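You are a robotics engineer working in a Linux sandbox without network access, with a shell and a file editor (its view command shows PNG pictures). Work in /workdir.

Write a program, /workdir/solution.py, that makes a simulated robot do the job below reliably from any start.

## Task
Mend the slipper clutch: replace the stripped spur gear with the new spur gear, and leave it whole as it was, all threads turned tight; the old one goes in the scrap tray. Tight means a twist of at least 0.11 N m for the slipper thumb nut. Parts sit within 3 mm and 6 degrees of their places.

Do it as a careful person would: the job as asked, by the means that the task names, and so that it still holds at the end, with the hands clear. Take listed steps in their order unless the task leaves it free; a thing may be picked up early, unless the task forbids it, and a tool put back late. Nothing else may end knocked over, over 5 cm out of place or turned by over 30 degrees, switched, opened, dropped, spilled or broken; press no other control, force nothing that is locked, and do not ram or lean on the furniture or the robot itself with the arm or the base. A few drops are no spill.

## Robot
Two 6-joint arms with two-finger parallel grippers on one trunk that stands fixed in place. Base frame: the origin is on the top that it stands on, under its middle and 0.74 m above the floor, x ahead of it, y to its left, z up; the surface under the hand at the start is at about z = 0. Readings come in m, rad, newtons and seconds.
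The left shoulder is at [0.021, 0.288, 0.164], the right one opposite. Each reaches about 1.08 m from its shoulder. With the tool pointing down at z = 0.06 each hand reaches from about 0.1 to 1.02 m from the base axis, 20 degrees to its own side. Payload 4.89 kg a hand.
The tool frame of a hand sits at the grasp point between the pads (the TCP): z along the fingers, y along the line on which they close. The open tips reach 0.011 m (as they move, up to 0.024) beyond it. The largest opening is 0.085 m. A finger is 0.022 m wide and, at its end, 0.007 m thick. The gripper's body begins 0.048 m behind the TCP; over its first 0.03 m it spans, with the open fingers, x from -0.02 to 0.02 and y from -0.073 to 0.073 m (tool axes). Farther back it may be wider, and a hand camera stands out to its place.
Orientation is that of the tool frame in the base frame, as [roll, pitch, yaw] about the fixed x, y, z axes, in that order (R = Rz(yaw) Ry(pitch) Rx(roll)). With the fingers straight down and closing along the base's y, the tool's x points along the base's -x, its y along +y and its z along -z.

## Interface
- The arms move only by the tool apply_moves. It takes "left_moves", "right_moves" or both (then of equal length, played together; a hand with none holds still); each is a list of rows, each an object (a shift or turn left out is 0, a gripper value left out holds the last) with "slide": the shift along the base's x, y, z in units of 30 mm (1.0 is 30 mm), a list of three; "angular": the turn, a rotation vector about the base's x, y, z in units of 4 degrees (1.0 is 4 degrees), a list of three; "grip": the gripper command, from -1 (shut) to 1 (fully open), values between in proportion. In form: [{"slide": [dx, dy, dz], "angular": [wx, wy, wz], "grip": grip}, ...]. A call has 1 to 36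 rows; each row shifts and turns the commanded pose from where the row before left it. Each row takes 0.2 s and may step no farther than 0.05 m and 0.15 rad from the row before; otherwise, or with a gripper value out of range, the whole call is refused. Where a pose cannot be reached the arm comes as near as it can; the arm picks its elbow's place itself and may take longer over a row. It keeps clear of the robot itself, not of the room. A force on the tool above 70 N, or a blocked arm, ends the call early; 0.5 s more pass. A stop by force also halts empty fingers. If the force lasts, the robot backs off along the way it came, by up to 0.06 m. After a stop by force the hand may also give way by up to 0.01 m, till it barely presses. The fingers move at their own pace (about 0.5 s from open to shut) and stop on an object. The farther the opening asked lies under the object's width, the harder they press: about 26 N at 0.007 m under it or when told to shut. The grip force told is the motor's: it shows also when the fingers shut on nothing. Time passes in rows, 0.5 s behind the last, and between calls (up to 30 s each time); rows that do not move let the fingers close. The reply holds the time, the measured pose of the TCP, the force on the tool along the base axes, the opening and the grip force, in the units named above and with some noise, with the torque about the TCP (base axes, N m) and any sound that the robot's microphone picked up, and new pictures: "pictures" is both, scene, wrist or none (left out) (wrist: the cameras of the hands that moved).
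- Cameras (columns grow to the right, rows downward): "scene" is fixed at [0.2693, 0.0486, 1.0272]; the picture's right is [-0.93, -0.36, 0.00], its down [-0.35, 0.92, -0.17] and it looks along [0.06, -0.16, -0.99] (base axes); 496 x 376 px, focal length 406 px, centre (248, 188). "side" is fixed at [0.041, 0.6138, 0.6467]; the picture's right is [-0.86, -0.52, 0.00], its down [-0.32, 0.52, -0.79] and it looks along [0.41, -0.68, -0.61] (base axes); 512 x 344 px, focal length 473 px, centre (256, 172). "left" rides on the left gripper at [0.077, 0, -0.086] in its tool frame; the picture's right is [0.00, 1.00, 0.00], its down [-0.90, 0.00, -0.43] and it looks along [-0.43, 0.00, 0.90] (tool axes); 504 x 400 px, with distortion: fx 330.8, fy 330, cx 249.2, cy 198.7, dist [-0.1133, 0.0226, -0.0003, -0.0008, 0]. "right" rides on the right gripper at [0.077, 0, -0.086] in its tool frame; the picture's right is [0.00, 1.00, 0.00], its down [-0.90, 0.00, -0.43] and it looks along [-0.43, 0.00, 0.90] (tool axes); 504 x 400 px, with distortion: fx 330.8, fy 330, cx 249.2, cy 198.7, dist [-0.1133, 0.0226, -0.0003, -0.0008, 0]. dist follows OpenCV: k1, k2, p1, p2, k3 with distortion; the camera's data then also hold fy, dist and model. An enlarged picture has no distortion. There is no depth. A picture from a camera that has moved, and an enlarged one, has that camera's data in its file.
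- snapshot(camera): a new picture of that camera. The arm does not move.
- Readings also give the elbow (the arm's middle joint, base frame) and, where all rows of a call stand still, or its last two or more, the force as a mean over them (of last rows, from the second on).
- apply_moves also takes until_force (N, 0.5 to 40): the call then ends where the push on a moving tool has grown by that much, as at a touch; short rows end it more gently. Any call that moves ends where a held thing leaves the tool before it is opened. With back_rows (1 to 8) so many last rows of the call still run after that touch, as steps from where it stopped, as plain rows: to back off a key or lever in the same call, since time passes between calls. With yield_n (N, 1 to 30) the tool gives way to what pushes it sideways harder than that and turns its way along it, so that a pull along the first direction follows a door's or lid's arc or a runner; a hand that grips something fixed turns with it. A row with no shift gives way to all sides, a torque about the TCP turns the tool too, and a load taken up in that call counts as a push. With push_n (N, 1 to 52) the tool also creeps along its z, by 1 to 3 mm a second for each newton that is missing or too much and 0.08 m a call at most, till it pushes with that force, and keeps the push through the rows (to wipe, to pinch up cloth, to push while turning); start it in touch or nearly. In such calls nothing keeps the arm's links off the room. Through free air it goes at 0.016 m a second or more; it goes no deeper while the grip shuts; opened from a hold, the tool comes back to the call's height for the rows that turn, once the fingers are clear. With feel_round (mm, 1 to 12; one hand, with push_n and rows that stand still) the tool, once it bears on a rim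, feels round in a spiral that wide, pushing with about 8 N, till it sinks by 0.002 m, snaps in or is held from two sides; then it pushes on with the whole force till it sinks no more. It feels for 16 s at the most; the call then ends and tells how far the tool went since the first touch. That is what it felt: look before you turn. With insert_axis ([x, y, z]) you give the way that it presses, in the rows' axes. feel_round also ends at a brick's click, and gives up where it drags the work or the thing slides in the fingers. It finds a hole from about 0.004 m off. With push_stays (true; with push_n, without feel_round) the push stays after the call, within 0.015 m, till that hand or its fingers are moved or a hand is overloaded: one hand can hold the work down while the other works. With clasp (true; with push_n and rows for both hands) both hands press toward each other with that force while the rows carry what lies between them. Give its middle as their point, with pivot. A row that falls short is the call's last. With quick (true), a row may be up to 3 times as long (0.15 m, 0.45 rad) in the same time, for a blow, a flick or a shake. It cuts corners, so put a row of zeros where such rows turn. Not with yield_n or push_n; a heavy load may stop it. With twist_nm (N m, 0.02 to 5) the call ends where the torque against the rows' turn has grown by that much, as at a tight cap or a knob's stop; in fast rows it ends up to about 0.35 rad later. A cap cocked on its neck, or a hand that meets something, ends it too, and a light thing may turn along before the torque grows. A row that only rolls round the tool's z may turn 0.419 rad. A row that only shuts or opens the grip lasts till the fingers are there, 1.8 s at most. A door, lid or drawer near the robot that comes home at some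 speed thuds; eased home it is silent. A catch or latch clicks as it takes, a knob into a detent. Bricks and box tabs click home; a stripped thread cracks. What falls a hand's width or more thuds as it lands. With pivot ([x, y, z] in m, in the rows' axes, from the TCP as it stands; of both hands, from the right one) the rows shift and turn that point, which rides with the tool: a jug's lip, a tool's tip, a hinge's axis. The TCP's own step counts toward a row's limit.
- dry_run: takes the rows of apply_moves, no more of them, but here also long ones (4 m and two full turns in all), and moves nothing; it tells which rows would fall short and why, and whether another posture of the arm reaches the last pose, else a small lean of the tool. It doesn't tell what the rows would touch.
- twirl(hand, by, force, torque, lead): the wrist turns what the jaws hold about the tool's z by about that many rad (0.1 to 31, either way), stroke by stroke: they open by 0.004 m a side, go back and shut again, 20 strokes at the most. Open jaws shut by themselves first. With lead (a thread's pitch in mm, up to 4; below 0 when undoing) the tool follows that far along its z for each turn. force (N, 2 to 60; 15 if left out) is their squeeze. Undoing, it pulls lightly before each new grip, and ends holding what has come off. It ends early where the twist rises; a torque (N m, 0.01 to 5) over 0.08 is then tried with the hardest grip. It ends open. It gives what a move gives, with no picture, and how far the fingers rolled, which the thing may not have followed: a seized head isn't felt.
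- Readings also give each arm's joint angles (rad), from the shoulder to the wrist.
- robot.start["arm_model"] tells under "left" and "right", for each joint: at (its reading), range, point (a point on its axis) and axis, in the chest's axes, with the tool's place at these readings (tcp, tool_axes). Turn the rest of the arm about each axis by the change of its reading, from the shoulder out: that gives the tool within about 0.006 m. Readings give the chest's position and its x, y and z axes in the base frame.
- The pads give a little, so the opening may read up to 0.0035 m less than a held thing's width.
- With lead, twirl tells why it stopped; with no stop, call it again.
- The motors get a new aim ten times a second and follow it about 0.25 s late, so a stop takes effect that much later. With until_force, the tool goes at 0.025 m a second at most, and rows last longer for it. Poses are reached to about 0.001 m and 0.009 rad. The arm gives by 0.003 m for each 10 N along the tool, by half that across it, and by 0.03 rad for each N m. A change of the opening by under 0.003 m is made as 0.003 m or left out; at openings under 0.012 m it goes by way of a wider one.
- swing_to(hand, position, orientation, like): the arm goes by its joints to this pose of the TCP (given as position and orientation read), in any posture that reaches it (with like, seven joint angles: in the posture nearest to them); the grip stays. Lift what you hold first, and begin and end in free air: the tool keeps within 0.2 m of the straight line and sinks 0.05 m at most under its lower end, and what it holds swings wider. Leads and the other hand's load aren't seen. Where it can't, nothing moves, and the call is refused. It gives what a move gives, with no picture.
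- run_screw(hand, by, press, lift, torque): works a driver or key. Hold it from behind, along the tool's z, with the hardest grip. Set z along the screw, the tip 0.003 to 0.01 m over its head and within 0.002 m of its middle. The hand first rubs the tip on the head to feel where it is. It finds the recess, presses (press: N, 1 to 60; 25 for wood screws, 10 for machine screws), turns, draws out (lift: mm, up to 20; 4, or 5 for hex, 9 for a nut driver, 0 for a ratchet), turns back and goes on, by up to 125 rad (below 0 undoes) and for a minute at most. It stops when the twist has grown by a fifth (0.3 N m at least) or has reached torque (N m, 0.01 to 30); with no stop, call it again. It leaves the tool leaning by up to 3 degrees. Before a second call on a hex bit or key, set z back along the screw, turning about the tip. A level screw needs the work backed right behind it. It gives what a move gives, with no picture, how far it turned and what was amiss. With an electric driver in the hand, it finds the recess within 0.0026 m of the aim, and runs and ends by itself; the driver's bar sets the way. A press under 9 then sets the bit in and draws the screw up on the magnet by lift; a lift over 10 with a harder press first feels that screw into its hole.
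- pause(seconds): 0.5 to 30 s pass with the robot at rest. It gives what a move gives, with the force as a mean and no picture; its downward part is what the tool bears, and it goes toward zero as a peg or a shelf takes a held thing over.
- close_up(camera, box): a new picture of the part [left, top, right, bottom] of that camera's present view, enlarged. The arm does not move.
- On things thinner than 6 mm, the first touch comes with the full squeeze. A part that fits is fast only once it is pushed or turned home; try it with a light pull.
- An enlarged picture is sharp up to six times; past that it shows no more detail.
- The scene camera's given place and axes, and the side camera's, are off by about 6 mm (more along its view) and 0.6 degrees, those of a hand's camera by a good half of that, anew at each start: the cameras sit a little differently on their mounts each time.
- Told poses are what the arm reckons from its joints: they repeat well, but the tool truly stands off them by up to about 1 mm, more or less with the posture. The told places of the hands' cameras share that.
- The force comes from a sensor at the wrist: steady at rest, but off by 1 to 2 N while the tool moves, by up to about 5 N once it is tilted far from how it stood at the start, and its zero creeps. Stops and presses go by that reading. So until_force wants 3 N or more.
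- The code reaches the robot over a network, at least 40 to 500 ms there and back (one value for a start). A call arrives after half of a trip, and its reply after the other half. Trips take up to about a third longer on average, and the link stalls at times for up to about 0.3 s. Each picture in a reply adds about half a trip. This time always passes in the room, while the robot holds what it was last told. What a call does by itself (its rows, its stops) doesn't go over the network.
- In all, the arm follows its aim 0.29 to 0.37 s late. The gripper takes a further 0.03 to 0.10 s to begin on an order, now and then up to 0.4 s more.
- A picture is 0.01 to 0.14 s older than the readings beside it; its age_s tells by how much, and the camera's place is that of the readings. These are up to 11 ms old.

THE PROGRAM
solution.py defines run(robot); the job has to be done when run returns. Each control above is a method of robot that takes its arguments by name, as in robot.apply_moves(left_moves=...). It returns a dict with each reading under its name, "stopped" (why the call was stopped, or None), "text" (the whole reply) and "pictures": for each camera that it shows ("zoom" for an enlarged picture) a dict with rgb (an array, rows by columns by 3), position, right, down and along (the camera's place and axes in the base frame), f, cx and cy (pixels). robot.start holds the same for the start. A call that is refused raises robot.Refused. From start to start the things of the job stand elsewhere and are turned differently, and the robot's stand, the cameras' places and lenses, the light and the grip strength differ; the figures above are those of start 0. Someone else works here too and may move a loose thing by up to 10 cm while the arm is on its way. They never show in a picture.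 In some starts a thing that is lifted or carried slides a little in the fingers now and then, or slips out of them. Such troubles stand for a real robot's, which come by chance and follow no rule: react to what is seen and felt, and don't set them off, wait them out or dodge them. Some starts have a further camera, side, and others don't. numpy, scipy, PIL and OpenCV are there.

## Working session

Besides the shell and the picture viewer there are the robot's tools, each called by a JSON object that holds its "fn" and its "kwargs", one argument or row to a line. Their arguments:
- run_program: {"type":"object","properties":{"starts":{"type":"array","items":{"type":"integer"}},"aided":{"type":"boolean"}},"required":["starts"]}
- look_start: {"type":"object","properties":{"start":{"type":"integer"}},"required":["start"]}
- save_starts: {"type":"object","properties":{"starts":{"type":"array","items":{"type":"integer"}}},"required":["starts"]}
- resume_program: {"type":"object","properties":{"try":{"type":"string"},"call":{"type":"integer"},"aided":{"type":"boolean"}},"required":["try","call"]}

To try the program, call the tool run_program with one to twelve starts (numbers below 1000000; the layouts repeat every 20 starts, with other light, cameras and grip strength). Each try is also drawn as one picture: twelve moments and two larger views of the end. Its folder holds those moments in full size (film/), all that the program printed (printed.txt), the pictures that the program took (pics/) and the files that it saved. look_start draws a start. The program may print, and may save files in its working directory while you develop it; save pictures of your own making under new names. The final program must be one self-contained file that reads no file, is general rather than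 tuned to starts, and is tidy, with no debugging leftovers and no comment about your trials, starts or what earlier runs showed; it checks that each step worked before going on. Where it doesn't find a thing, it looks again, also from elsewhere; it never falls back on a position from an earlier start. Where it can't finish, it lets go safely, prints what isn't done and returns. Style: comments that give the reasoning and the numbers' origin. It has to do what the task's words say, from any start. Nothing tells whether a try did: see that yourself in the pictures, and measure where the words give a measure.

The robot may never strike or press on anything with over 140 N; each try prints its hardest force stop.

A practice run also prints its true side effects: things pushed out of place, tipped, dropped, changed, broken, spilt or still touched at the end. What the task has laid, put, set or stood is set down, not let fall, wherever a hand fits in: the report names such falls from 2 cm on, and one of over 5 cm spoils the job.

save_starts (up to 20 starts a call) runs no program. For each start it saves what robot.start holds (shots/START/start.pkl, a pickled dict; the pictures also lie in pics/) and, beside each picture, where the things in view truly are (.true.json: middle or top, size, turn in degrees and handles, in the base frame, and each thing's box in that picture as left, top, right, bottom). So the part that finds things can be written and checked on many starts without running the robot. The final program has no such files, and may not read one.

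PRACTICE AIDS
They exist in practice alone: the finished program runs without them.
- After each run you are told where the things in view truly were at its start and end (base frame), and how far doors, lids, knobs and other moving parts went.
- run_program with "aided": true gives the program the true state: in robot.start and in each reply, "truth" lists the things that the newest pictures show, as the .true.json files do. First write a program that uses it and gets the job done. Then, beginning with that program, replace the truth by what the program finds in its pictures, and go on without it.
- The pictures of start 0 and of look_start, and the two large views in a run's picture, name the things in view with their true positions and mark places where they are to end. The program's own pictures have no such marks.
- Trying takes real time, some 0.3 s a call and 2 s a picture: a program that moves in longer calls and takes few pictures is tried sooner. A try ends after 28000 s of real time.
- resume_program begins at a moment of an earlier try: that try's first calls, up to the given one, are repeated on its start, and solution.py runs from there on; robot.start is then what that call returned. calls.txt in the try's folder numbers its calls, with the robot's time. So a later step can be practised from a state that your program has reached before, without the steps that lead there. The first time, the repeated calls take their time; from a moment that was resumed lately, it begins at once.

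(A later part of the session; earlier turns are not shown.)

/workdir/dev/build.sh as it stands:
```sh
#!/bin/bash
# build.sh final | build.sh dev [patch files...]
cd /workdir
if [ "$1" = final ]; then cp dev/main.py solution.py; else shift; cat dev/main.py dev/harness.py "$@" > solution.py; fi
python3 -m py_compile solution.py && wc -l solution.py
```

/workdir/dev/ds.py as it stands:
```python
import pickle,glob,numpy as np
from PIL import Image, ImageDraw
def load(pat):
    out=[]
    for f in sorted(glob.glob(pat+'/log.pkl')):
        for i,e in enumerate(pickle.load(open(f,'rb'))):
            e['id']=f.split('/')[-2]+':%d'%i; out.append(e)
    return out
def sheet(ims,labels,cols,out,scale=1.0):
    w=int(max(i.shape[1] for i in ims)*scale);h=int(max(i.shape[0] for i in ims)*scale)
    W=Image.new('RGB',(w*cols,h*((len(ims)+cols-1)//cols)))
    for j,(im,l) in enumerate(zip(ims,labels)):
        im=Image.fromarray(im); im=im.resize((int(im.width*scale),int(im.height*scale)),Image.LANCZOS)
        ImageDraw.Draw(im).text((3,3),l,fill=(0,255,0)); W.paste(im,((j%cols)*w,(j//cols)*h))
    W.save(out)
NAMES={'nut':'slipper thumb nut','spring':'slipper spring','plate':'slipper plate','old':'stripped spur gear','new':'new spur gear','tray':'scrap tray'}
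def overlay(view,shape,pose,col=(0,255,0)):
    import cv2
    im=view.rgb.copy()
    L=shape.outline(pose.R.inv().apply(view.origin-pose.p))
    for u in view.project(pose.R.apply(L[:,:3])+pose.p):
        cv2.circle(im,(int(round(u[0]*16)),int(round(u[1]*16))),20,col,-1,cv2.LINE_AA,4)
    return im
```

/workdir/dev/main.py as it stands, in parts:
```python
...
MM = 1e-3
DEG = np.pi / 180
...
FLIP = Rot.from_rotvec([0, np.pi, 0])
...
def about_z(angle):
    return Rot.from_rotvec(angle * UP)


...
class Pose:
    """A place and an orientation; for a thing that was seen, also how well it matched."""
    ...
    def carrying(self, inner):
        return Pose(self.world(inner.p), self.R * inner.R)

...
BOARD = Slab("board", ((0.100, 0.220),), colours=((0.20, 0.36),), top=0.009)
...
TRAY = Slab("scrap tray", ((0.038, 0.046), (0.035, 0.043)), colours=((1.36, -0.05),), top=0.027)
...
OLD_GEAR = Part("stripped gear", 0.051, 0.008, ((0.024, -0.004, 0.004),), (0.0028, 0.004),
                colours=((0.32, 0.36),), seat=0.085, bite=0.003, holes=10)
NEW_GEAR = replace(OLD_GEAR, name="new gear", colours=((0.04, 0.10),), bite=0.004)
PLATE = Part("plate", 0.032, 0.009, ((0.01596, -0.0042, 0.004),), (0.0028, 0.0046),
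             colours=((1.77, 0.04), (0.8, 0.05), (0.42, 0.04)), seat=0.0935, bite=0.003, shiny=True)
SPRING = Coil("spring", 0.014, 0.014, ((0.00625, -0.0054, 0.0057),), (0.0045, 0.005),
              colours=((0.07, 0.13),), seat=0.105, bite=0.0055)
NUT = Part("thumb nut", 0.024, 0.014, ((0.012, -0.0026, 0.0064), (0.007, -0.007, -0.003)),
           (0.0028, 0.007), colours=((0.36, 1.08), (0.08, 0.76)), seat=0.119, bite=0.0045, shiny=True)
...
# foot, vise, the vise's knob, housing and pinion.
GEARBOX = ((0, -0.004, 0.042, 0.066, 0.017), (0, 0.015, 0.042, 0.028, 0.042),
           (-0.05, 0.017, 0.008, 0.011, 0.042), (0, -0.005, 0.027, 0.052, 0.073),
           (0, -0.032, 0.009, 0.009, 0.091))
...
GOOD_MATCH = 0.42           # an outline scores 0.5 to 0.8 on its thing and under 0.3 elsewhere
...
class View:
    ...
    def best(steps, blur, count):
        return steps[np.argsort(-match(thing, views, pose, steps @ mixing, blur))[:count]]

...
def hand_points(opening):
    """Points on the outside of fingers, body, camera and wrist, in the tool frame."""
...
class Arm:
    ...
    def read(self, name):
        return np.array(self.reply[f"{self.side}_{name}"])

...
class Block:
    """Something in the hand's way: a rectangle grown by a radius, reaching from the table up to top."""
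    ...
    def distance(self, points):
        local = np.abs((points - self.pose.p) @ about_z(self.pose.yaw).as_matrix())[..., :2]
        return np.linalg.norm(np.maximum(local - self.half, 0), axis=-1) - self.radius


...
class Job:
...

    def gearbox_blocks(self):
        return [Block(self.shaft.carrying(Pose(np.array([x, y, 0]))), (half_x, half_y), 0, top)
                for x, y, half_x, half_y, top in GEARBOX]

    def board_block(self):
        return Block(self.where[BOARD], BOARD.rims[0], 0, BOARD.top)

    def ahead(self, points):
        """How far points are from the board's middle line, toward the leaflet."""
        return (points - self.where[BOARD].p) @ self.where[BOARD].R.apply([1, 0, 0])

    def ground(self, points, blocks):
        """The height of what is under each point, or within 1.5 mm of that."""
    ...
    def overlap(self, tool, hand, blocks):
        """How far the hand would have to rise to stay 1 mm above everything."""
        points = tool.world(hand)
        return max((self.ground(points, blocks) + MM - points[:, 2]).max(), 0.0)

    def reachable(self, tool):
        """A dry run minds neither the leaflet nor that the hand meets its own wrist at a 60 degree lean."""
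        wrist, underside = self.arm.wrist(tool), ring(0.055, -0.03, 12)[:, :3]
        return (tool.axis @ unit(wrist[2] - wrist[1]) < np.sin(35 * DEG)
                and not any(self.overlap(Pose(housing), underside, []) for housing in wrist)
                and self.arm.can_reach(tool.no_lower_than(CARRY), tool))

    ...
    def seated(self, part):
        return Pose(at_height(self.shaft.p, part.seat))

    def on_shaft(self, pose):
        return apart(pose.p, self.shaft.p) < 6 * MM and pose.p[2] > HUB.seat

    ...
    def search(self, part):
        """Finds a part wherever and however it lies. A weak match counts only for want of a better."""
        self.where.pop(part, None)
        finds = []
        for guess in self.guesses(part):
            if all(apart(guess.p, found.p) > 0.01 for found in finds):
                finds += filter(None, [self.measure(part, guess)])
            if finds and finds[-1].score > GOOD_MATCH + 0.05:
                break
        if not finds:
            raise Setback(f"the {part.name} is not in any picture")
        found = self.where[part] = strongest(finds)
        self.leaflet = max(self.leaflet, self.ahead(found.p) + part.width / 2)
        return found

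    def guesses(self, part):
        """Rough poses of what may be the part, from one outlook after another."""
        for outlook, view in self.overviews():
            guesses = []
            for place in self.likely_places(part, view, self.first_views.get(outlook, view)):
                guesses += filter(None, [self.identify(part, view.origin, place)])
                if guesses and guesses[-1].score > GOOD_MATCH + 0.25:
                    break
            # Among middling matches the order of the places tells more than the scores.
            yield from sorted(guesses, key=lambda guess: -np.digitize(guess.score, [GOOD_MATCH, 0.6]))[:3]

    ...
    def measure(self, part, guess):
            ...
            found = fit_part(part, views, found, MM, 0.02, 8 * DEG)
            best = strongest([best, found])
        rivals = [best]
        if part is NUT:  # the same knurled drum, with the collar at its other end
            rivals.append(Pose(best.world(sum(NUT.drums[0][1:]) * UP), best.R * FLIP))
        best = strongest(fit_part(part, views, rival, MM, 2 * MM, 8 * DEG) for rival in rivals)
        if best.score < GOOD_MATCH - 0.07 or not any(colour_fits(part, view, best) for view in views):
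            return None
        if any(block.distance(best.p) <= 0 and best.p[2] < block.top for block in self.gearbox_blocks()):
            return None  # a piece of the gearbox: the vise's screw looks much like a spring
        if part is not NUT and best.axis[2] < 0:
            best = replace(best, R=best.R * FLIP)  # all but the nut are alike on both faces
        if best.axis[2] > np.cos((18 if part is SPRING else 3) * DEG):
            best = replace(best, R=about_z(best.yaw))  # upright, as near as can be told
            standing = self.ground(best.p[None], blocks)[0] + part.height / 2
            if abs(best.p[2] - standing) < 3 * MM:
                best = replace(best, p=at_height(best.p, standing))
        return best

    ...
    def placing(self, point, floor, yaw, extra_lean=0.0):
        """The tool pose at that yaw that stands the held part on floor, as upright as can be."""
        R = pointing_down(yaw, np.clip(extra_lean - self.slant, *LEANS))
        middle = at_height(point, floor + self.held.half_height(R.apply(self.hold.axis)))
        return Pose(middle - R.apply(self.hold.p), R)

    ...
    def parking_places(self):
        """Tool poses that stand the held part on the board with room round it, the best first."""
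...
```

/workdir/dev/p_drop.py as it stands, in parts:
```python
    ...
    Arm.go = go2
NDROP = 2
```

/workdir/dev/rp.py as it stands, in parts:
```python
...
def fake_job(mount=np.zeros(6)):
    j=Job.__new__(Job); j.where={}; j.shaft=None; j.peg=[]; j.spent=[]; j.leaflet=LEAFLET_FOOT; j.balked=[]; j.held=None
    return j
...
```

```bash
cd /workdir; python3 - <<'E'
s=open('dev/main.py').read()
def rep(a,b):
    global s
    assert s.count(a)==1,a
    s=s.replace(a,b)
rep("GEARBOX = ((0, -0.004, 0.042, 0.066, 0.017),","GEARBOX = ((0, -0.004, 0.042, 0.066, 0.021),")
rep('''        finds = []
        for guess in self.guesses(part):
''','''        finds, enough = [], GOOD_MATCH + (0.15 if part is PLATE else 0.05)  # the tray's red walls mimic it
        for guess in self.guesses(part):
''')
rep("finds[-1].score > GOOD_MATCH + 0.05:","finds[-1].score > enough:")
rep('''        """Rough poses of what may be the part, from one outlook after another."""
''','''        """Rough poses of what may be the part, from one outlook after another."""
        if all(other.seat < part.seat for other, pose in self.where.items() if self.on_shaft(pose)):
            yield self.seated(part)  # it may have fallen on to the shaft, where it hardly stands out
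''')
rep('''        if any(block.distance(best.p) <= 0 and best.p[2] < block.top for block in self.gearbox_blocks()):
            return None  # a piece of the gearbox: the vise's screw looks much like a spring
''','''        if any(solid.distance(best.p) <= 0 and best.p[2] < solid.top for solid in self.fixtures()):
            return None  # a piece of them, such as the vise's screw, which looks much like a spring
''')
rep('''    def gearbox_blocks(self):
        return [Block(self.shaft.carrying(Pose(np.array([x, y, 0]))), (half_x, half_y), 0, top)
                for x, y, half_x, half_y, top in GEARBOX]

    def board_block(self):
        return Block(self.where[BOARD], BOARD.rims[0], 0, BOARD.top)
''','''    def gearbox_blocks(self):
        return [Block(self.shaft.carrying(Pose(np.array([x, y, 0]))), (half_x, half_y), 0, top)
                for x, y, half_x, half_y, top in GEARBOX]

    def board_block(self):
        return Block(self.where[BOARD], BOARD.rims[0], 0, BOARD.top)

    def solid_at(self, point):
        """Whether the point is inside the gearbox or the board."""
        blocks = self.gearbox_blocks() + [self.board_block()]
        return any(block.distance(point) <= 0 and point[2] < block.top for block in blocks)
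''')
rep('''        if any(solid.distance(best.p) <= 0 and best.p[2] < solid.top for solid in self.fixtures()):
            return None  # a piece of them, such as the vise's screw, which looks much like a spring
''','''        if self.solid_at(best.p):  # the vise's screw, for one, looks much like the spring
            return None
''')
open('dev/main.py','w').write(s)
E
sed -i 's/^NDROP = 2/NDROP = 2/' dev/p_drop.py; dev/build.sh dev dev/p_drop.py
```

```text
1540 solution.py
```

{"fn": "run_program", "kwargs": {
  "starts": [274,275,277,282,283,284,285,286,287,288,289,290],
  "aided": true
}}

```text
start 274: the program ran to its end; ended at 824 s after 380 calls; force stops 0; side effects: none; picture: runs/043_start274/film.png
truly, at the start (base frame, m): new spur gear middle [0.262, 0.217, 0.02], turned -90.0 degrees; slipper plate middle [0.262, 0.082, 0.093], turned -90.0 degrees; slipper thumb nut middle [0.262, 0.082, 0.119], turned -90.0 degrees; stripped spur gear middle [0.262, 0.082, 0.085], turned -90.0 degrees; scrap tray top [0.262, -0.078, 0.013], turned -90.0 degrees; leaflet middle [0.494, 0.152, 0.133], turned -87.0 degrees; clamped gearbox middle [0.254, 0.078, 0.065], turned -90.0 degrees; scrap tray middle [0.262, -0.078, 0.018], turned -90.0 degrees
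truly, at the end (base frame, m): new spur gear middle [0.262, 0.217, 0.02], turned -90.0 degrees; slipper plate middle [0.302, 0.025, 0.026], turned -90.0 degrees; slipper spring middle [0.337, 0.113, 0.016], turned -1.0 degrees; slipper thumb nut middle [0.333, 0.255, 0.016], turned 90.0 degrees; stripped spur gear middle [0.262, 0.082, 0.085], turned -90.0 degrees; scrap tray top [0.262, -0.078, 0.013], turned -90.0 degrees; clamped gearbox middle [0.254, 0.078, 0.065], turned -90.0 degrees; leaflet middle [0.494, 0.152, 0.133], turned -87.0 degrees; scrap tray middle [0.262, -0.078, 0.018], turned -90.0 degrees; repair board middle [0.262, 0.082, 0.012], turned -90.0 degrees
PLAN {'plate': 1, 'thumb nut': 2}
DROP thumb nut at [ 70. 110.  97.] call 81
taking off the thumb nut: the thumb nut slipped out of the fingers
DROP plate at [ 39. -58. 174.] call 172
taking off the plate: the plate slipped out of the fingers
taking off the plate: the plate is not where it should be
taking off the plate: the plate is not where it should be
taking off the plate: the plate is not where it should be
taking off the plate: the plate is not where it should be
taking off the plate: the plate is not where it should be
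taking off the plate: the plate is not where it should be
Not done: taking off the plate; putting the stripped gear in the tray; fitting the new gear; fitting the plate; fitting the spring; screwing on the thumb nut; tightening the thumb nut; checking the tray
END t=824 calls=380 cpu=97

start 275: the program ran to its end; ended at 866 s after 371 calls; force stops 0; side effects: none; picture: runs/043_start275/film.png
truly, at the start (base frame, m): new spur gear middle [0.212, 0.217, 0.02], turned -90.0 degrees; slipper plate middle [0.212, 0.082, 0.093], turned -90.0 degrees; slipper thumb nut middle [0.212, 0.082, 0.119], turned -90.0 degrees; stripped spur gear middle [0.212, 0.082, 0.085], turned -90.0 degrees; scrap tray top [0.212, -0.078, 0.013], turned -90.0 degrees; leaflet middle [0.464, 0.134, 0.133], turned -88.0 degrees
truly, at the end (base frame, m): new spur gear middle [0.211, 0.082, 0.085], turned -90.0 degrees; slipper plate middle [0.211, 0.083, 0.093], turned -90.0 degrees; slipper thumb nut middle [0.211, 0.083, 0.119], turned 60.0 degrees; stripped spur gear middle [0.211, -0.076, 0.016], turned 156.0 degrees; scrap tray top [0.212, -0.076, 0.013], turned -90.0 degrees; clamped gearbox middle [0.203, 0.079, 0.065], turned -90.0 degrees; leaflet middle [0.464, 0.134, 0.133], turned -88.0 degrees; repair board middle [0.212, 0.082, 0.012], turned -90.0 degrees; scrap tray middle [0.212, -0.076, 0.018], turned -90.0 degrees
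PLAN {'spring': 3, 'stripped gear': 2}
DROP spring at [74. 34. 41.] call 114
DROP stripped gear at [  -2. -160.  118.] call 162
putting the stripped gear in the tray: the stripped gear slipped out of the fingers
The clutch is mended, with its thumb nut tightened to 0.20 N m.
END t=866 calls=371 cpu=38

start 277: the program ran to its end; ended at 837 s after 374 calls; force stops 0; side effects: none; picture: runs/043_start277/film.png
truly, at the start (base frame, m): new spur gear middle [0.312, 0.167, 0.02], turned -90.0 degrees; slipper plate middle [0.312, 0.032, 0.093], turned -90.0 degrees; slipper thumb nut middle [0.312, 0.032, 0.119], turned -90.0 degrees; stripped spur gear middle [0.312, 0.032, 0.085], turned -90.0 degrees; scrap tray top [0.312, -0.128, 0.013], turned -90.0 degrees; leaflet middle [0.536, 0.016, 0.133], turned -93.0 degrees; clamped gearbox middle [0.304, 0.028, 0.065], turned -90.0 degrees; scrap tray middle [0.312, -0.128, 0.018], turned -90.0 degrees; repair board middle [0.312, 0.032, 0.012], turned -90.0 degrees
truly, at the end (base frame, m): new spur gear middle [0.31, 0.032, 0.085], turned -90.0 degrees; slipper plate middle [0.31, 0.032, 0.093], turned -90.0 degrees; slipper thumb nut middle [0.31, 0.032, 0.119], turned 59.0 degrees; stripped spur gear middle [0.311, -0.127, 0.016], turned -1.0 degrees; scrap tray top [0.312, -0.128, 0.013], turned -90.0 degrees; leaflet middle [0.536, 0.016, 0.133], turned -93.0 degrees; clamped gearbox middle [0.302, 0.028, 0.065], turned -90.0 degrees; repair board middle [0.312, 0.032, 0.012], turned -90.0 degrees; scrap tray middle [0.312, -0.128, 0.018], turned -90.0 degrees
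PLAN {'plate': 6, 'new gear': 3}
DROP new gear at [ -0.  -1. 134.] call 172
fitting the new gear: the new gear slipped out of the fingers
DROP plate at [ -0.   0. 195.] call 231
fitting the plate: the plate slipped out of the fingers
The clutch is mended, with its thumb nut tightened to 0.18 N m.
END t=837 calls=374 cpu=25

start 282: the program ran to its end; ended at 901 s after 384 calls; force stops 0; side effects: none; picture: runs/043_start282/film.png
truly, at the start (base frame, m): new spur gear middle [0.312, 0.217, 0.02], turned -90.0 degrees; slipper plate middle [0.312, 0.082, 0.093], turned -90.0 degrees; slipper spring middle [0.312, 0.082, 0.105], turned -90.0 degrees; slipper thumb nut middle [0.312, 0.082, 0.119], turned -90.0 degrees; stripped spur gear middle [0.312, 0.082, 0.085], turned -90.0 degrees; scrap tray top [0.312, -0.078, 0.013], turned -90.0 degrees; leaflet middle [0.559, 0.176, 0.133], turned -85.0 degrees; scrap tray middle [0.312, -0.078, 0.018], turned -90.0 degrees; clamped gearbox middle [0.304, 0.078, 0.065], turned -90.0 degrees; repair board middle [0.312, 0.082, 0.012], turned -90.0 degrees
truly, at the end (base frame, m): new spur gear middle [0.312, 0.081, 0.085], turned -91.0 degrees; slipper plate middle [0.313, 0.082, 0.093], turned -103.0 degrees; slipper spring middle [0.313, 0.082, 0.105], turned -90.0 degrees; slipper thumb nut middle [0.312, 0.082, 0.119], turned 46.0 degrees; stripped spur gear middle [0.312, -0.079, 0.016], turned 1.0 degrees; scrap tray top [0.312, -0.078, 0.013], turned -90.0 degrees; clamped gearbox middle [0.304, 0.078, 0.065], turned -90.0 degrees; leaflet middle [0.559, 0.176, 0.133], turned -85.0 degrees; repair board middle [0.312, 0.082, 0.012], turned -90.0 degrees; scrap tray middle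 [0.312, -0.078, 0.018], turned -90.0 degrees
PLAN {'new gear': 3, 'spring': 3}
DROP spring at [-75.  96.  34.] call 104
DROP new gear at [ -1.   1. 135.] call 187
fitting the new gear: the new gear slipped out of the fingers
screwing on the thumb nut: the thumb nut is not where it should be
The clutch is mended, with its thumb nut tightened to 0.19 N m.
END t=901 calls=384 cpu=48

start 283: the program ran to its end; ended at 1359 s after 444 calls; force stops 0; side effects: none; picture: runs/043_start283/film.png
truly, at the start (base frame, m): new spur gear middle [0.212, 0.067, 0.02], turned -90.0 degrees; slipper plate middle [0.212, -0.068, 0.093], turned -90.0 degrees; slipper thumb nut middle [0.212, -0.068, 0.119], turned -90.0 degrees; stripped spur gear middle [0.212, -0.068, 0.085], turned -90.0 degrees; scrap tray top [0.212, -0.228, 0.013], turned -90.0 degrees; leaflet middle [0.469, -0.166, 0.133], turned -97.0 degrees; scrap tray middle [0.212, -0.228, 0.018], turned -90.0 degrees
truly, at the end (base frame, m): new spur gear middle [0.212, 0.067, 0.02], turned -90.0 degrees; slipper plate middle [0.212, -0.068, 0.094], turned -90.0 degrees; slipper spring middle [0.212, -0.068, 0.105], turned -90.0 degrees; slipper thumb nut middle [0.616, 0.414, 0.007], turned -1.0 degrees; stripped spur gear middle [0.212, -0.068, 0.085], turned -90.0 degrees; scrap tray top [0.212, -0.228, 0.013], turned -90.0 degrees; leaflet middle [0.469, -0.166, 0.133], turned -97.0 degrees; clamped gearbox middle [0.204, -0.072, 0.065], turned -90.0 degrees; scrap tray middle [0.212, -0.228, 0.018], turned -90.0 degrees; repair board middle [0.212, -0.068, 0.012], turned -90.0 degrees
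PLAN {'thumb nut': 1, 'plate': 6}
DROP thumb nut at [ 14.  22. 175.] call 79
taking off the thumb nut: the thumb nut slipped out of the fingers
taking off the thumb nut: the thumb nut is not in any picture
taking off the thumb nut: the thumb nut is not in any picture
taking off the thumb nut: the thumb nut is not in any picture
taking off the thumb nut: the thumb nut is not in any picture
taking off the thumb nut: the thumb nut is not in any picture
taking off the thumb nut: the thumb nut is not in any picture
Not done: taking off the thumb nut; taking off the spring; taking off the plate; putting the stripped gear in the tray; fitting the new gear; fitting the plate; fitting the spring; screwing on the thumb nut; tightening the thumb nut; checking the tray
END t=1359 calls=444 cpu=657

start 284: the program ran to its end; ended at 845 s after 651 calls; force stops 0; side effects: none; picture: runs/043_start284/film.png
truly, at the start (base frame, m): new spur gear middle [0.162, 0.117, 0.02], turned -90.0 degrees; slipper plate middle [0.162, -0.018, 0.093], turned -90.0 degrees; slipper thumb nut middle [0.162, -0.018, 0.119], turned -90.0 degrees; stripped spur gear middle [0.162, -0.018, 0.085], turned -90.0 degrees; scrap tray top [0.162, -0.178, 0.013], turned -90.0 degrees; leaflet middle [0.435, 0.084, 0.133], turned -103.0 degrees; clamped gearbox middle [0.154, -0.022, 0.065], turned -90.0 degrees
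truly, at the end (base frame, m): new spur gear middle [0.162, 0.117, 0.02], turned -90.0 degrees; slipper plate middle [0.23, 0.168, 0.014], turned -90.0 degrees; slipper spring middle [0.236, 0.013, 0.016], turned 0.0 degrees; slipper thumb nut middle [0.233, 0.093, 0.016], turned -91.0 degrees; stripped spur gear middle [0.161, -0.179, 0.016], turned 0.0 degrees; scrap tray top [0.162, -0.178, 0.013], turned -90.0 degrees; scrap tray middle [0.162, -0.178, 0.018], turned -90.0 degrees; clamped gearbox middle [0.154, -0.022, 0.065], turned -90.0 degrees; repair board middle [0.162, -0.018, 0.012], turned -90.0 degrees
PLAN {'plate': 6, 'stripped gear': 2}
DROP stripped gear at [  -0. -161.   90.] call 156
putting the stripped gear in the tray: the stripped gear slipped out of the fingers
putting the stripped gear in the tray: the stripped gear is not in any picture
putting the stripped gear in the tray: the stripped gear is not in any picture
putting the stripped gear in the tray: the stripped gear is not in any picture
putting the stripped gear in the tray: the stripped gear is not in any picture
putting the stripped gear in the tray: the stripped gear is not in any picture
putting the stripped gear in the tray: the stripped gear is not in any picture
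Not done: putting the stripped gear in the tray; fitting the new gear; fitting the plate; fitting the spring; screwing on the thumb nut; tightening the thumb nut; checking the tray
END t=845 calls=651 cpu=136

start 285: the program ran to its end; ended at 823 s after 375 calls; force stops 0; side effects: none; picture: runs/043_start285/film.png
truly, at the start (base frame, m): new spur gear middle [0.162, 0.217, 0.02], turned -90.0 degrees; slipper plate middle [0.162, 0.082, 0.093], turned -90.0 degrees; slipper thumb nut middle [0.162, 0.082, 0.119], turned -90.0 degrees; stripped spur gear middle [0.162, 0.082, 0.085], turned -90.0 degrees; scrap tray top [0.162, -0.078, 0.013], turned -90.0 degrees; leaflet middle [0.451, 0.085, 0.133], turned -86.0 degrees; clamped gearbox middle [0.154, 0.078, 0.065], turned -90.0 degrees; repair board middle [0.162, 0.082, 0.012], turned -90.0 degrees; scrap tray middle [0.162, -0.078, 0.018], turned -90.0 degrees
truly, at the end (base frame, m): new spur gear middle [0.163, 0.083, 0.085], turned -90.0 degrees; slipper plate middle [0.163, 0.083, 0.093], turned -90.0 degrees; slipper thumb nut middle [0.163, 0.084, 0.119], turned 53.0 degrees; stripped spur gear middle [0.16, -0.077, 0.016], turned 0.0 degrees; scrap tray top [0.162, -0.077, 0.013], turned -90.0 degrees; clamped gearbox middle [0.155, 0.08, 0.065], turned -89.0 degrees; repair board middle [0.162, 0.082, 0.012], turned -90.0 degrees; leaflet middle [0.451, 0.085, 0.133], turned -86.0 degrees; scrap tray middle [0.162, -0.077, 0.018], turned -90.0 degrees
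PLAN {'new gear': 3, 'plate': 7}
DROP new gear at [ -0.  -0. 130.] call 207
fitting the new gear: the new gear slipped out of the fingers
fitting the new gear: the hand was stopped on its way
DROP plate at [ -0.   1. 134.] call 270
The clutch is mended, with its thumb nut tightened to 0.19 N m.
END t=823 calls=375 cpu=24

start 286: the program ran to its end; ended at 3181 s after 708 calls; force stops 0; side effects: none; picture: runs/043_start286/film.png
truly, at the start (base frame, m): new spur gear middle [0.162, 0.167, 0.02], turned -90.0 degrees; slipper plate middle [0.162, 0.032, 0.093], turned -90.0 degrees; slipper thumb nut middle [0.162, 0.032, 0.119], turned -90.0 degrees; stripped spur gear middle [0.162, 0.032, 0.085], turned -90.0 degrees; scrap tray top [0.162, -0.128, 0.013], turned -90.0 degrees; leaflet middle [0.425, 0.037, 0.133], turned -84.0 degrees
truly, at the end (base frame, m): new spur gear middle [0.162, 0.03, 0.085], turned -91.0 degrees; slipper plate middle [0.162, 0.03, 0.094], turned -93.0 degrees; slipper spring middle [0.164, 0.029, 0.105], turned 59.0 degrees; slipper thumb nut middle [0.162, 0.03, 0.119], turned 74.0 degrees; stripped spur gear middle [0.16, -0.127, 0.016], turned 11.0 degrees; scrap tray top [0.162, -0.128, 0.013], turned -90.0 degrees; clamped gearbox middle [0.154, 0.026, 0.065], turned -90.0 degrees; repair board middle [0.162, 0.031, 0.012], turned -90.0 degrees; leaflet middle [0.425, 0.037, 0.133], turned -84.0 degrees; scrap tray middle [0.162, -0.128, 0.018], turned -90.0 degrees
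PLAN {'thumb nut': 5, 'spring': 2}
DROP spring at [ 73.  32. 123.] call 105
taking off the spring: the spring slipped out of the fingers
DROP thumb nut at [ 50.  80. 187.] call 296
screwing on the thumb nut: the thumb nut slipped out of the fingers
screwing on the thumb nut: the thumb nut does not go home
screwing on the thumb nut: the thumb nut is not between the fingers
screwing on the thumb nut: the thumb nut does not go home
screwing on the thumb nut: the thumb nut does not go home
screwing on the thumb nut: the thumb nut does not go home
screwing on the thumb nut: the thumb nut does not go home
Not done: screwing on the thumb nut; tightening the thumb nut; checking the tray
END t=3181 calls=708 cpu=76

start 287: the program ran to its end; ended at 905 s after 355 calls; force stops 0; side effects: none; picture: runs/043_start287/film.png
truly, at the start (base frame, m): new spur gear middle [0.262, 0.117, 0.02], turned -90.0 degrees; slipper plate middle [0.262, -0.018, 0.093], turned -90.0 degrees; slipper spring middle [0.262, -0.018, 0.105], turned -90.0 degrees; slipper thumb nut middle [0.262, -0.018, 0.119], turned -90.0 degrees; stripped spur gear middle [0.262, -0.018, 0.085], turned -90.0 degrees; scrap tray top [0.262, -0.178, 0.013], turned -90.0 degrees; leaflet middle [0.547, 0.012, 0.133], turned -94.0 degrees; clamped gearbox middle [0.254, -0.022, 0.065], turned -90.0 degrees; repair board middle [0.262, -0.018, 0.012], turned -90.0 degrees
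truly, at the end (base frame, m): new spur gear middle [0.262, -0.018, 0.085], turned -90.0 degrees; slipper plate middle [0.261, -0.018, 0.093], turned -91.0 degrees; slipper spring middle [0.261, -0.018, 0.105], turned -110.0 degrees; slipper thumb nut middle [0.261, -0.017, 0.119], turned -15.0 degrees; stripped spur gear middle [0.263, -0.175, 0.016], turned -1.0 degrees; scrap tray top [0.262, -0.176, 0.013], turned -90.0 degrees; clamped gearbox middle [0.253, -0.021, 0.065], turned -90.0 degrees; repair board middle [0.262, -0.018, 0.012], turned -90.0 degrees; leaflet middle [0.547, 0.012, 0.133], turned -94.0 degrees; scrap tray middle [0.262, -0.176, 0.018], turned -90.0 degrees
PLAN {'thumb nut': 6, 'spring': 8}
DROP thumb nut at [  0.   0. 182.] call 259
screwing on the thumb nut: the thumb nut slipped out of the fingers
The clutch is mended, with its thumb nut tightened to 0.19 N m.
END t=905 calls=355 cpu=23

start 288: the program ran to its end; ended at 985 s after 389 calls; force stops 0; side effects: none; picture: runs/043_start288/film.png
truly, at the start (base frame, m): new spur gear middle [0.162, 0.167, 0.02], turned -90.0 degrees; slipper plate middle [0.162, 0.032, 0.093], turned -90.0 degrees; slipper thumb nut middle [0.162, 0.032, 0.119], turned -90.0 degrees; stripped spur gear middle [0.162, 0.032, 0.085], turned -90.0 degrees; scrap tray top [0.162, -0.128, 0.013], turned -90.0 degrees; leaflet middle [0.411, 0.147, 0.133], turned -84.0 degrees
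truly, at the end (base frame, m): new spur gear middle [0.162, 0.034, 0.085], turned -91.0 degrees; slipper plate middle [0.162, 0.034, 0.093], turned -90.0 degrees; slipper thumb nut middle [0.162, 0.033, 0.119], turned 68.0 degrees; stripped spur gear middle [0.162, -0.128, 0.016], turned 156.0 degrees; scrap tray top [0.162, -0.128, 0.013], turned -90.0 degrees; clamped gearbox middle [0.154, 0.029, 0.065], turned -90.0 degrees; repair board middle [0.162, 0.032, 0.012], turned -90.0 degrees; leaflet middle [0.411, 0.147, 0.133], turned -84.0 degrees; scrap tray middle [0.162, -0.128, 0.018], turned -90.0 degrees
PLAN {'new gear': 3, 'stripped gear': 2}
DROP stripped gear at [  -0. -161.  140.] call 150
putting the stripped gear in the tray: the stripped gear slipped out of the fingers
putting the stripped gear in the tray: the hand was stopped on its way
putting the stripped gear in the tray: the hand was stopped on its way
DROP new gear at [ -0.  -0. 128.] call 246
The clutch is mended, with its thumb nut tightened to 0.21 N m.
END t=985 calls=389 cpu=41

start 289: the program ran to its end; ended at 927 s after 381 calls; force stops 0; side effects: none; picture: runs/043_start289/film.png
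truly, at the start (base frame, m): new spur gear middle [0.262, 0.167, 0.02], turned -90.0 degrees; slipper plate middle [0.262, 0.032, 0.093], turned -90.0 degrees; slipper spring middle [0.262, 0.032, 0.105], turned -90.0 degrees; slipper thumb nut middle [0.262, 0.032, 0.119], turned -90.0 degrees; stripped spur gear middle [0.262, 0.032, 0.085], turned -90.0 degrees; scrap tray top [0.262, -0.128, 0.013], turned -90.0 degrees; leaflet middle [0.493, 0.123, 0.133], turned -93.0 degrees; scrap tray middle [0.262, -0.128, 0.018], turned -90.0 degrees; clamped gearbox middle [0.254, 0.028, 0.065], turned -90.0 degrees
truly, at the end (base frame, m): new spur gear middle [0.262, 0.033, 0.085], turned -90.0 degrees; slipper plate middle [0.262, 0.033, 0.093], turned -90.0 degrees; slipper spring middle [0.263, 0.033, 0.105], turned -69.0 degrees; slipper thumb nut middle [0.262, 0.033, 0.119], turned 45.0 degrees; stripped spur gear middle [0.261, -0.129, 0.016], turned -1.0 degrees; scrap tray top [0.262, -0.128, 0.013], turned -90.0 degrees; clamped gearbox middle [0.254, 0.029, 0.065], turned -90.0 degrees; leaflet middle [0.493, 0.123, 0.133], turned -93.0 degrees; repair board middle [0.262, 0.032, 0.012], turned -90.0 degrees; scrap tray middle [0.262, -0.128, 0.018], turned -90.0 degrees
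PLAN {'thumb nut': 8, 'spring': 2}
DROP spring at [ 74.  97. 126.] call 113
taking off the spring: the spring slipped out of the fingers
The clutch is mended, with its thumb nut tightened to 0.23 N m.
END t=927 calls=381 cpu=38

start 290: the program ran to its end; ended at 606 s after 190 calls; force stops 0; side effects: none; picture: runs/043_start290/film.png
truly, at the start (base frame, m): new spur gear middle [0.312, 0.117, 0.02], turned -90.0 degrees; slipper plate middle [0.312, -0.018, 0.093], turned -90.0 degrees; slipper spring middle [0.312, -0.018, 0.105], turned -90.0 degrees; slipper thumb nut middle [0.312, -0.018, 0.119], turned -90.0 degrees; stripped spur gear middle [0.312, -0.018, 0.085], turned -90.0 degrees; scrap tray top [0.312, -0.178, 0.013], turned -90.0 degrees; leaflet middle [0.535, 0.083, 0.133], turned -92.0 degrees; scrap tray middle [0.312, -0.178, 0.018], turned -90.0 degrees; clamped gearbox middle [0.304, -0.022, 0.065], turned -90.0 degrees; repair board middle [0.312, -0.018, 0.012], turned -90.0 degrees
truly, at the end (base frame, m): new spur gear middle [0.312, 0.117, 0.02], turned -90.0 degrees; slipper plate middle [0.312, -0.018, 0.094], turned -90.0 degrees; slipper spring middle [0.312, -0.018, 0.105], turned -90.0 degrees; slipper thumb nut middle [0.327, 0.08, 0.021], turned -131.0 degrees; stripped spur gear middle [0.312, -0.018, 0.085], turned -90.0 degrees; scrap tray top [0.312, -0.178, 0.013], turned -90.0 degrees; clamped gearbox middle [0.304, -0.022, 0.065], turned -90.0 degrees; leaflet middle [0.535, 0.083, 0.133], turned -92.0 degrees; repair board middle [0.312, -0.018, 0.012], turned -90.0 degrees
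nut': 1}
DROP thumb nut at [ 21.  31. 175.] call 79
taking off the thumb nut: the thumb nut slipped out of the fingers
taking off the thumb nut: the hand was stopped on its way
taking off the thumb nut: the hand was stopped on its way
taking off the thumb nut: there is no room for the thumb nut
taking off the thumb nut: there is no room for the thumb nut
taking off the thumb nut: there is no room for the thumb nut
taking off the thumb nut: there is no room for the thumb nut
setting down the thumb nut: there is no room for the thumb nut
setting down the thumb nut: there is no room for the thumb nut
setting down the thumb nut: there is no room for the thumb nut
setting down the thumb nut: there is no room for the thumb nut
setting down the thumb nut: there is no room for the thumb nut
setting down the thumb nut: there is no room for the thumb nut
setting down the thumb nut: there is no room for the thumb nut
Not done: taking off the thumb nut; taking off the spring; taking off the plate; putting the stripped gear in the tray; fitting the new gear; fitting the plate; fitting the spring; screwing on the thumb nut; tightening the thumb nut; checking the tray
END t=606 calls=190 cpu=164
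```

```bash
cd /workdir; for s in 274 284 286 290; do echo == $s; tac runs/043_start$s/out.txt | sed '/DROP/q' | tac | grep -v "colour\|Traceback\|File\|^    [a-z^]" | cut -c1-190 | head -34; done
```

```text
== 274
DROP plate at [ 39. -58. 174.] call 172
   apply_moves #173 t=453  [0.3017, 0.0241, 0.1737] [0.1, -0.6, 0.0] [0.07, 0.0, 0.0] None ['heard: thud']
taking off the plate: the plate slipped out of the fingers
  measure #185 t=468 plate -> None
  identify #189 t=484 plate -> [ 40.2 -57.3  26.2] tilt 1 yaw 0 sc 0.85 | err [ 0.3 -0.6  0.2] tilt 0
   SHORT #193 [302.3  24.4 175. ] [ 0. -0.  0.] off [-1.4 -1.5 -0.2] [ 0.2  0.1 -0.4] [ 0.7 -0.   0.   2.   2.   1.6  0.7]
  measure #200 t=499 plate -> [ 40.3 -57.2  25.5] tilt 0 yaw -0 sc 0.83 | err [ 0.5 -0.5 -0.5] tilt 0
  plan_grasp #201 t=499 plate -> [ 41.9 -57.9  45.4] tilt 175 yaw 157 sc 0.00 0.0460
  see #206 t=513 plate -> [ 40.4 -57.4  25.5] tilt 0 yaw -0 sc 0.59 | err [ 0.5 -0.7 -0.5] tilt 0
  see #208 t=517 plate -> None
taking off the plate: the plate is not where it should be
  measure #219 t=530 plate -> None
   SHORT #221 [301.8  80.5 310. ] [ 0.1 11.5 -0.3] off [-1.6 -1.   0.7] [-0.1  0.2  0.1] [ 0.6 -0.1  0.   1.8  1.4  1.5  0.5]
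  identify #223 t=545 plate -> [ 40.8 -57.2  25.8] tilt 0 yaw -0 sc 0.86 | err [ 1.  -0.5 -0.2] tilt 0
  measure #234 t=559 plate -> [ 40.4 -57.1  25.5] tilt 0 yaw -0 sc 0.81 | err [ 0.6 -0.4 -0.5] tilt 0
  plan_grasp #235 t=559 plate -> [ 42.  -57.8  45.4] tilt 175 yaw 157 sc 0.00 0.0460
  see #240 t=573 plate -> [ 40.2 -57.3  25.5] tilt 0 yaw -0 sc 0.61 | err [ 0.4 -0.6 -0.5] tilt 0
  see #242 t=577 plate -> None
taking off the plate: the plate is not where it should be
  measure #253 t=590 plate -> None
  identify #257 t=606 plate -> [ 40.5 -57.7  25.4] tilt 0 yaw 0 sc 0.86 | err [ 0.7 -1.  -0.6] tilt 0
  measure #268 t=620 plate -> [ 40.4 -57.2  25.5] tilt 0 yaw -0 sc 0.86 | err [ 0.5 -0.5 -0.5] tilt 0
  plan_grasp #269 t=620 plate -> [ 42.  -57.9  45.4] tilt 175 yaw 157 sc 0.00 0.0460
  see #274 t=634 plate -> [ 40.4 -57.2  25.5] tilt 0 yaw -0 sc 0.59 | err [ 0.5 -0.5 -0.5] tilt 0
  see #276 t=638 plate -> None
taking off the plate: the plate is not where it should be
  measure #287 t=651 plate -> None
  identify #291 t=666 plate -> [ 40.2 -57.6  25.3] tilt 0 yaw -0 sc 0.85 | err [ 0.4 -0.9 -0.7] tilt 0
  measure #302 t=680 plate -> [ 40.4 -57.3  25.5] tilt 0 yaw -0 sc 0.85 | err [ 0.6 -0.5 -0.5] tilt 0
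  plan_grasp #303 t=680 plate -> [ 42.  -57.9  45.4] tilt 175 yaw 157 sc 0.00 0.0460
  see #308 t=694 plate -> [ 40.3 -57.3  25.5] tilt 0 yaw -0 sc 0.61 | err [ 0.5 -0.6 -0.5] tilt 0
  see #310 t=698 plate -> None
taking off the plate: the plate is not where it should be
  measure #321 t=711 plate -> None
== 284
DROP stripped gear at [  -0. -161.   90.] call 156
putting the stripped gear in the tray: the stripped gear slipped out of the fingers
  measure #169 t=418 stripped gear -> None
  identify #173 t=440 stripped gear -> [  -0.8 -160.    15.8] tilt 0 yaw -1 sc 0.75 | err [-0.1  0.8 -0.2] tilt 0
  measure #184 t=446 stripped gear -> None
  identify #187 t=449 stripped gear -> [  -0.4 -159.8   16. ] tilt 0 yaw -1 sc 0.75 | err [ 0.3  0.9 -0. ] tilt 0
  measure #198 t=455 stripped gear -> None
  identify #201 t=458 stripped gear -> [  -1.3 -160.    15.6] tilt 0 yaw -1 sc 0.74 | err [-0.6  0.7 -0.4] tilt 0
   SHORT #204 [ 160.4 -178.3  310. ] [ 0. -0. -0.] off [ 0.3  1.8 -0.3] [-0.  -0.2 -0.1] [1.2 0.2 0.  1.4 1.6 1.6 1.2]
  measure #212 t=465 stripped gear -> None
  identify #215 t=467 stripped gear -> [  -0.9 -160.3   15.9] tilt 0 yaw -1 sc 0.76 | err [-0.2  0.4 -0.1] tilt 0
  measure #226 t=473 stripped gear -> None
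  identify #229 t=475 stripped gear -> [  -0.2 -160.3   15.8] tilt 1 yaw -1 sc 0.78 | err [ 0.5  0.4 -0.2] tilt 0
  measure #240 t=480 stripped gear -> None
putting the stripped gear in the tray: the stripped gear is not in any picture
  measure #251 t=491 stripped gear -> None
  identify #255 t=512 stripped gear -> [  -0.9 -160.    15.6] tilt 1 yaw -1 sc 0.76 | err [-0.1  0.7 -0.4] tilt 0
  measure #266 t=519 stripped gear -> None
  identify #269 t=522 stripped gear -> [  -0.6 -160.    15.5] tilt 0 yaw -1 sc 0.73 | err [ 0.2  0.7 -0.5] tilt 0
  measure #280 t=527 stripped gear -> None
  identify #283 t=531 stripped gear -> [  -1.4 -159.7   15.7] tilt 0 yaw -1 sc 0.75 | err [-0.7  1.  -0.3] tilt 0
  measure #294 t=537 stripped gear -> None
  identify #297 t=540 stripped gear -> [  -0.8 -160.2   15.8] tilt 1 yaw -1 sc 0.75 | err [-0.1  0.5 -0.2] tilt 0
  measure #308 t=546 stripped gear -> None
  identify #311 t=548 stripped gear -> [  -0.1 -160.    16.1] tilt 2 yaw -1 sc 0.77 | err [0.6 0.7 0.1] tilt 0
  measure #322 t=553 stripped gear -> None
putting the stripped gear in the tray: the stripped gear is not in any picture
  measure #333 t=564 stripped gear -> None
  identify #337 t=585 stripped gear -> [  -0.9 -160.    15.7] tilt 0 yaw -1 sc 0.75 | err [-0.1  0.7 -0.3] tilt 0
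  measure #348 t=592 stripped gear -> None
  identify #351 t=595 stripped gear -> [  -1.1 -159.8   15.5] tilt 0 yaw -1 sc 0.74 | err [-0.3  0.9 -0.5] tilt 0
  measure #362 t=600 stripped gear -> None
  identify #365 t=604 stripped gear -> [  -1.2 -160.1   15.4] tilt 0 yaw -1 sc 0.74 | err [-0.5  0.7 -0.6] tilt 0
  measure #376 t=610 stripped gear -> None
== 286
DROP thumb nut at [ 50.  80. 187.] call 296
   apply_moves #297 t=668  [0.2117, 0.1107, 0.1867] [0.2, -0.1, -0.3] [0.02, 0.03, -0.02] None ['heard: thud']
screwing on the thumb nut: the thumb nut slipped out of the fingers
  measure #309 t=683 thumb nut -> None
   SHORT #311 [200.5  30.1 310. ] [ 0.  11.5 -0.2] off [-1.4  2.1  0.7] [-0.1 -0.2 -0.3] [ 0.8 -0.2  0.   1.8  1.5  1.4  0.8]
  identify #313 t=710 thumb nut -> [50.2 79.3 11.2] tilt 5 yaw -0 sc 0.78 | err [ 0.1 -1.7 -4.8] tilt 180
  measure #324 t=724 thumb nut -> [50.3 79.4 12.1] tilt 0 yaw -0 sc 0.69 | err [ 0.3 -1.6 -3.9] tilt 180
  plan_grasp #325 t=724 thumb nut -> [50.3 79.4 33.8] tilt 180 yaw 90 sc 0.00 0.0380
  see #330 t=736 thumb nut -> [50.4 79.6 12.1] tilt 0 yaw -0 sc 0.64 | err [ 0.3 -1.4 -3.9] tilt 180
  see #332 t=740 thumb nut -> [50.2 79.4 12.1] tilt 0 yaw -0 sc 0.78 | err [ 0.1 -1.6 -3.9] tilt 180
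   SHORT #337 [212.3 111.2 175. ] [ -0.    0.  -90.1] off [-0.6 -0.7 -2.3] [0.1 0.1 0.1] [ 0.7 -0.4  0.   2.3  1.9  1.6 -0.9]
  see #340 t=757 plate -> [ 0.3 -0.2 93.5] tilt 0 yaw 0 sc 0.71 | err [-0.8 -1.2 -0.5] tilt 0
  see #342 t=759 thumb nut -> [  0.5  -0.4 133.6] tilt 0 yaw -0 sc 0.46 | err [-0.3 -1.6 -4.4] tilt 180
   twirl #349 t=831 17.802 [0.1614, 0.0313, 0.1358] [0.2, -0.4, -0.1] [0.05, 0.02, -0.01] None 
  centre_on_nut #356 t=838  -> -0.0038
   twirl #357 t=907 18.85 [0.1617, 0.0311, 0.1324] [0.7, -0.4, 0.0] [0.04, 0.1, 0.0] None 
  centre_on_nut #364 t=915  -> -0.0036
   twirl #365 t=974 15.708 [0.1616, 0.0305, 0.1345] [0.3, -0.1, -0.3] [0.01, 0.05, 0.0] None 
  centre_on_nut #368 t=978  -> -0.0036
   twirl #369 t=1037 15.708 [0.1618, 0.0318, 0.1345] [-0.1, -0.5, -0.5] [0.06, -0.03, -0.01] None 
  centre_on_nut #373 t=1041  -> -0.0038
   twirl #374 t=1112 18.85 [0.1616, 0.0303, 0.1323] [0.5, -0.4, -0.4] [0.04, 0.06, -0.02] None 
  centre_on_nut #381 t=1118  -> -0.0037
   twirl #382 t=1178 15.533 [0.1614, 0.0302, 0.1342] [0.2, -0.3, -0.2] [0.03, 0.04, -0.01] None 
  centre_on_nut #389 t=1185  -> -0.0038
screwing on the thumb nut: the thumb nut does not go home
  plan_grasp #391 t=1186 thumb nut -> [ -0.6  -0.6 134.5] tilt 180 yaw 90 sc 0.00 0.0380
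  see #396 t=1194 thumb nut -> [ -0.6  -0.9 115.2] tilt 0 yaw 0 sc 0.58 | err [-0.4 -1.1 -3.8] tilt 180
  see #398 t=1198 thumb nut -> [ -0.7  -0.9 115.2] tilt 0 yaw 0 sc 0.73 | err [-0.5 -1.  -3.8] tilt 180
   twirl #400 t=1208 -3.316 [0.1613, 0.0306, 0.1403] [0.2, 0.0, -0.6] [0.0, 0.02, -0.02] it has come off its thread and is still held 
  see #405 t=1218 plate -> [-0.1 -0.6 93.5] tilt 0 yaw 0 sc 0.71 | err [ 0.1 -0.7 -0.5] tilt 0
  see #407 t=1220 thumb nut -> [ -0.5   0.1 133.4] tilt 3 yaw 171 sc 0.50 | err [-0.4 -1.6 -4.6] tilt 179
   twirl #414 t=1295 17.802 [0.1626, 0.0314, 0.1464] [0.4, -0.7, -0.8] [0.09, 0.06, 0.0] None 
screwing on the thumb nut: the thumb nut is not between the fingers
== 290
DROP thumb nut at [ 21.  31. 175.] call 79
taking off the thumb nut: the thumb nut slipped out of the fingers
  measure #92 t=294 thumb nut -> None
  identify #96 t=319 thumb nut -> [15.8 89.2 23.6] tilt 59 yaw 178 sc 0.50 | err [ 0.7 -8.7  2.6] tilt 90
  identify #97 t=319 thumb nut -> None
  identify #98 t=319 thumb nut -> None
  identify #99 t=319 thumb nut -> None
  identify #100 t=319 thumb nut -> None
  identify #101 t=319 thumb nut -> [-21.3 122.6  27.8] tilt 85 yaw 9 sc 0.27 | err [-36.3  24.7   6.8] tilt 90
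  measure #112 t=370 thumb nut -> None
  measure #122 t=403 thumb nut -> None
  identify #125 t=428 thumb nut -> [16.2 97.7 22.4] tilt 91 yaw -43 sc 0.50 | err [ 1.2 -0.2  1.4] tilt 90
  identify #126 t=428 thumb nut -> None
  identify #127 t=428 thumb nut -> None
  identify #128 t=428 thumb nut -> [ 16.7 117.9   9.8] tilt 14 yaw 0 sc 0.29 | err [  1.6  20.  -11.2] tilt 90
  identify #129 t=428 thumb nut -> None
  measure #140 t=472 thumb nut -> [15.  98.2 21.5] tilt 89 yaw 141 sc 0.53 | err [-0.1  0.4  0.5] tilt 90
  plan_grasp #141 t=472 thumb nut -> [  7.8 104.3  41.2] tilt 135 yaw -41 sc 0.00 0.0310
   SHORT #147 [300.9 102.5  66. ] [-29.2 -34.2 139.3] off [ 63.8  -0.  -66.5] [-0.   0.2 -0. ] [ 0.5 -0.3  0.   2.8  3.3  1.4  3. ]
taking off the thumb nut: the hand was stopped on its way
  plan_grasp #149 t=510 thumb nut -> [  9.  103.3  41.2] tilt 140 yaw 139 sc 0.00 0.0310
   SHORT #154 [303.8 100.   68. ] [-26.  -30.4 -40.7] off [-28.6   1.5 -34.9] [ 0.  -0.1 -0.3] [ 0.5 -0.1  0.   2.8  3.4  1.4 -0.2]
taking off the thumb nut: the hand was stopped on its way
  plan_grasp #156 t=524 thumb nut -> [12.9 99.9 41.6] tilt 155 yaw 139 sc 0.00 0.0380
  see #161 t=534 thumb nut -> [14.2 99.1 21.5] tilt 89 yaw 141 sc 0.55 | err [-0.9  1.2  0.5] tilt 90
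  see #163 t=537 thumb nut -> [14.2 99.2 21.5] tilt 89 yaw 141 sc 0.61 | err [-0.8  1.3  0.5] tilt 90
   SHORT #167 [323.6  82.5 175. ] [-16.2 -19.1 -40.7] off [-0.7  0.1 -2.1] [-0.  -0.2  0.1] [ 0.5 -0.3  0.   2.4  2.6  1.5 -0.1]
taking off the thumb nut: there is no room for the thumb nut
taking off the thumb nut: there is no room for the thumb nut
taking off the thumb nut: there is no room for the thumb nut
taking off the thumb nut: there is no room for the thumb nut
setting down the thumb nut: there is no room for the thumb nut
setting down the thumb nut: there is no room for the thumb nut
setting down the thumb nut: there is no room for the thumb nut
```

```bash
cd /workdir; cat > /tmp/t.py <<'E'
import sys; sys.path.insert(0,'/workdir/dev')
from rp import *
class A(Arm):
    def __init__(s): s.foot=np.array([0.06,0.42,0])
    def can_reach(s,*p): return True
S=np.array([0.312,-0.018,0])
j=fake_job(); j.arm=A(); j.shaft=Pose(S,about_z(0)); j.where[BOARD]=Pose(S+[0,0,0.009]); j.where[TRAY]=Pose(S+[0,-0.16,0.027])
j.where[NEW_GEAR]=Pose(S+[0,0.135,0.02])
for p in (OLD_GEAR,PLATE,SPRING): j.where[p]=j.seated(p)
j.held=NUT
for sg in (1,-1):
  for sl in (65,115):
    j.hold=Pose(np.array([0,0,0.0193]),Rot.from_rotvec([0,sg*sl*DEG,0])*FLIP)
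    c=list(islice(j.parking_places(),100)); 
    t=j.placing(S+[0,0.2,0],0.009,0)
    print(sg,sl,'slant',j.slant/DEG,len(c),sum(j.reachable(t) for _,t in c),'rise',j.overlap(t,hand_points(0.038),[])/MM)
E
python3 /tmp/t.py; sed -n '/^16[3-9] /p;/^1[7-9][0-9] /p' runs/043_start290/calls.txt | tr '\n' ';'; grep -n "thumb nut" runs/043_start290/out.txt | sed -n 1,3p
```

```text
1 65 slant 65.0 100 67 rise 0.0
1 115 slant 115.0 100 67 rise 0.0
-1 65 slant -65.0 100 66 rise 85.61872591894154
-1 115 slant -115.0 100 66 rise 81.65201396757057
163 537.5 s close_up;164 539.0 s apply_moves;165 540.3 s apply_moves;166 548.4 s apply_moves;167 551.2 s apply_moves;168 553.5 s apply_moves;169 554.6 s apply_moves;170 557.0 s apply_moves;171 558.1 s apply_moves;172 560.5 s apply_moves;173 561.6 s apply_moves;174 565.1 s apply_moves;175 566.2 s apply_moves;176 568.6 s apply_moves;177 569.7 s apply_moves;178 572.1 s apply_moves;179 573.2 s apply_moves;180 575.5 s apply_moves;181 576.6 s apply_moves;182 579.1 s apply_moves;183 580.2 s apply_moves;184 582.5 s apply_moves;185 583.6 s apply_moves;186 593.1 s apply_moves;187 600.6 s apply_moves;188 602.0 s apply_moves;189 603.9 s apply_moves;190 606.2 s apply_moves;1:PLAN {'stripped gear': 1, 'thumb nut': 1}
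7:  plan_grasp #54 t=69 thumb nut -> [  0.    0.  138.3] tilt 180 yaw 90 sc 0.00 0.0380
9:  see #59 t=78 thumb nut -> [ -0.3  -0.1 119. ] tilt 0 yaw 0 sc 0.71 | err [-0.3  0.1  0. ] tilt 0
```

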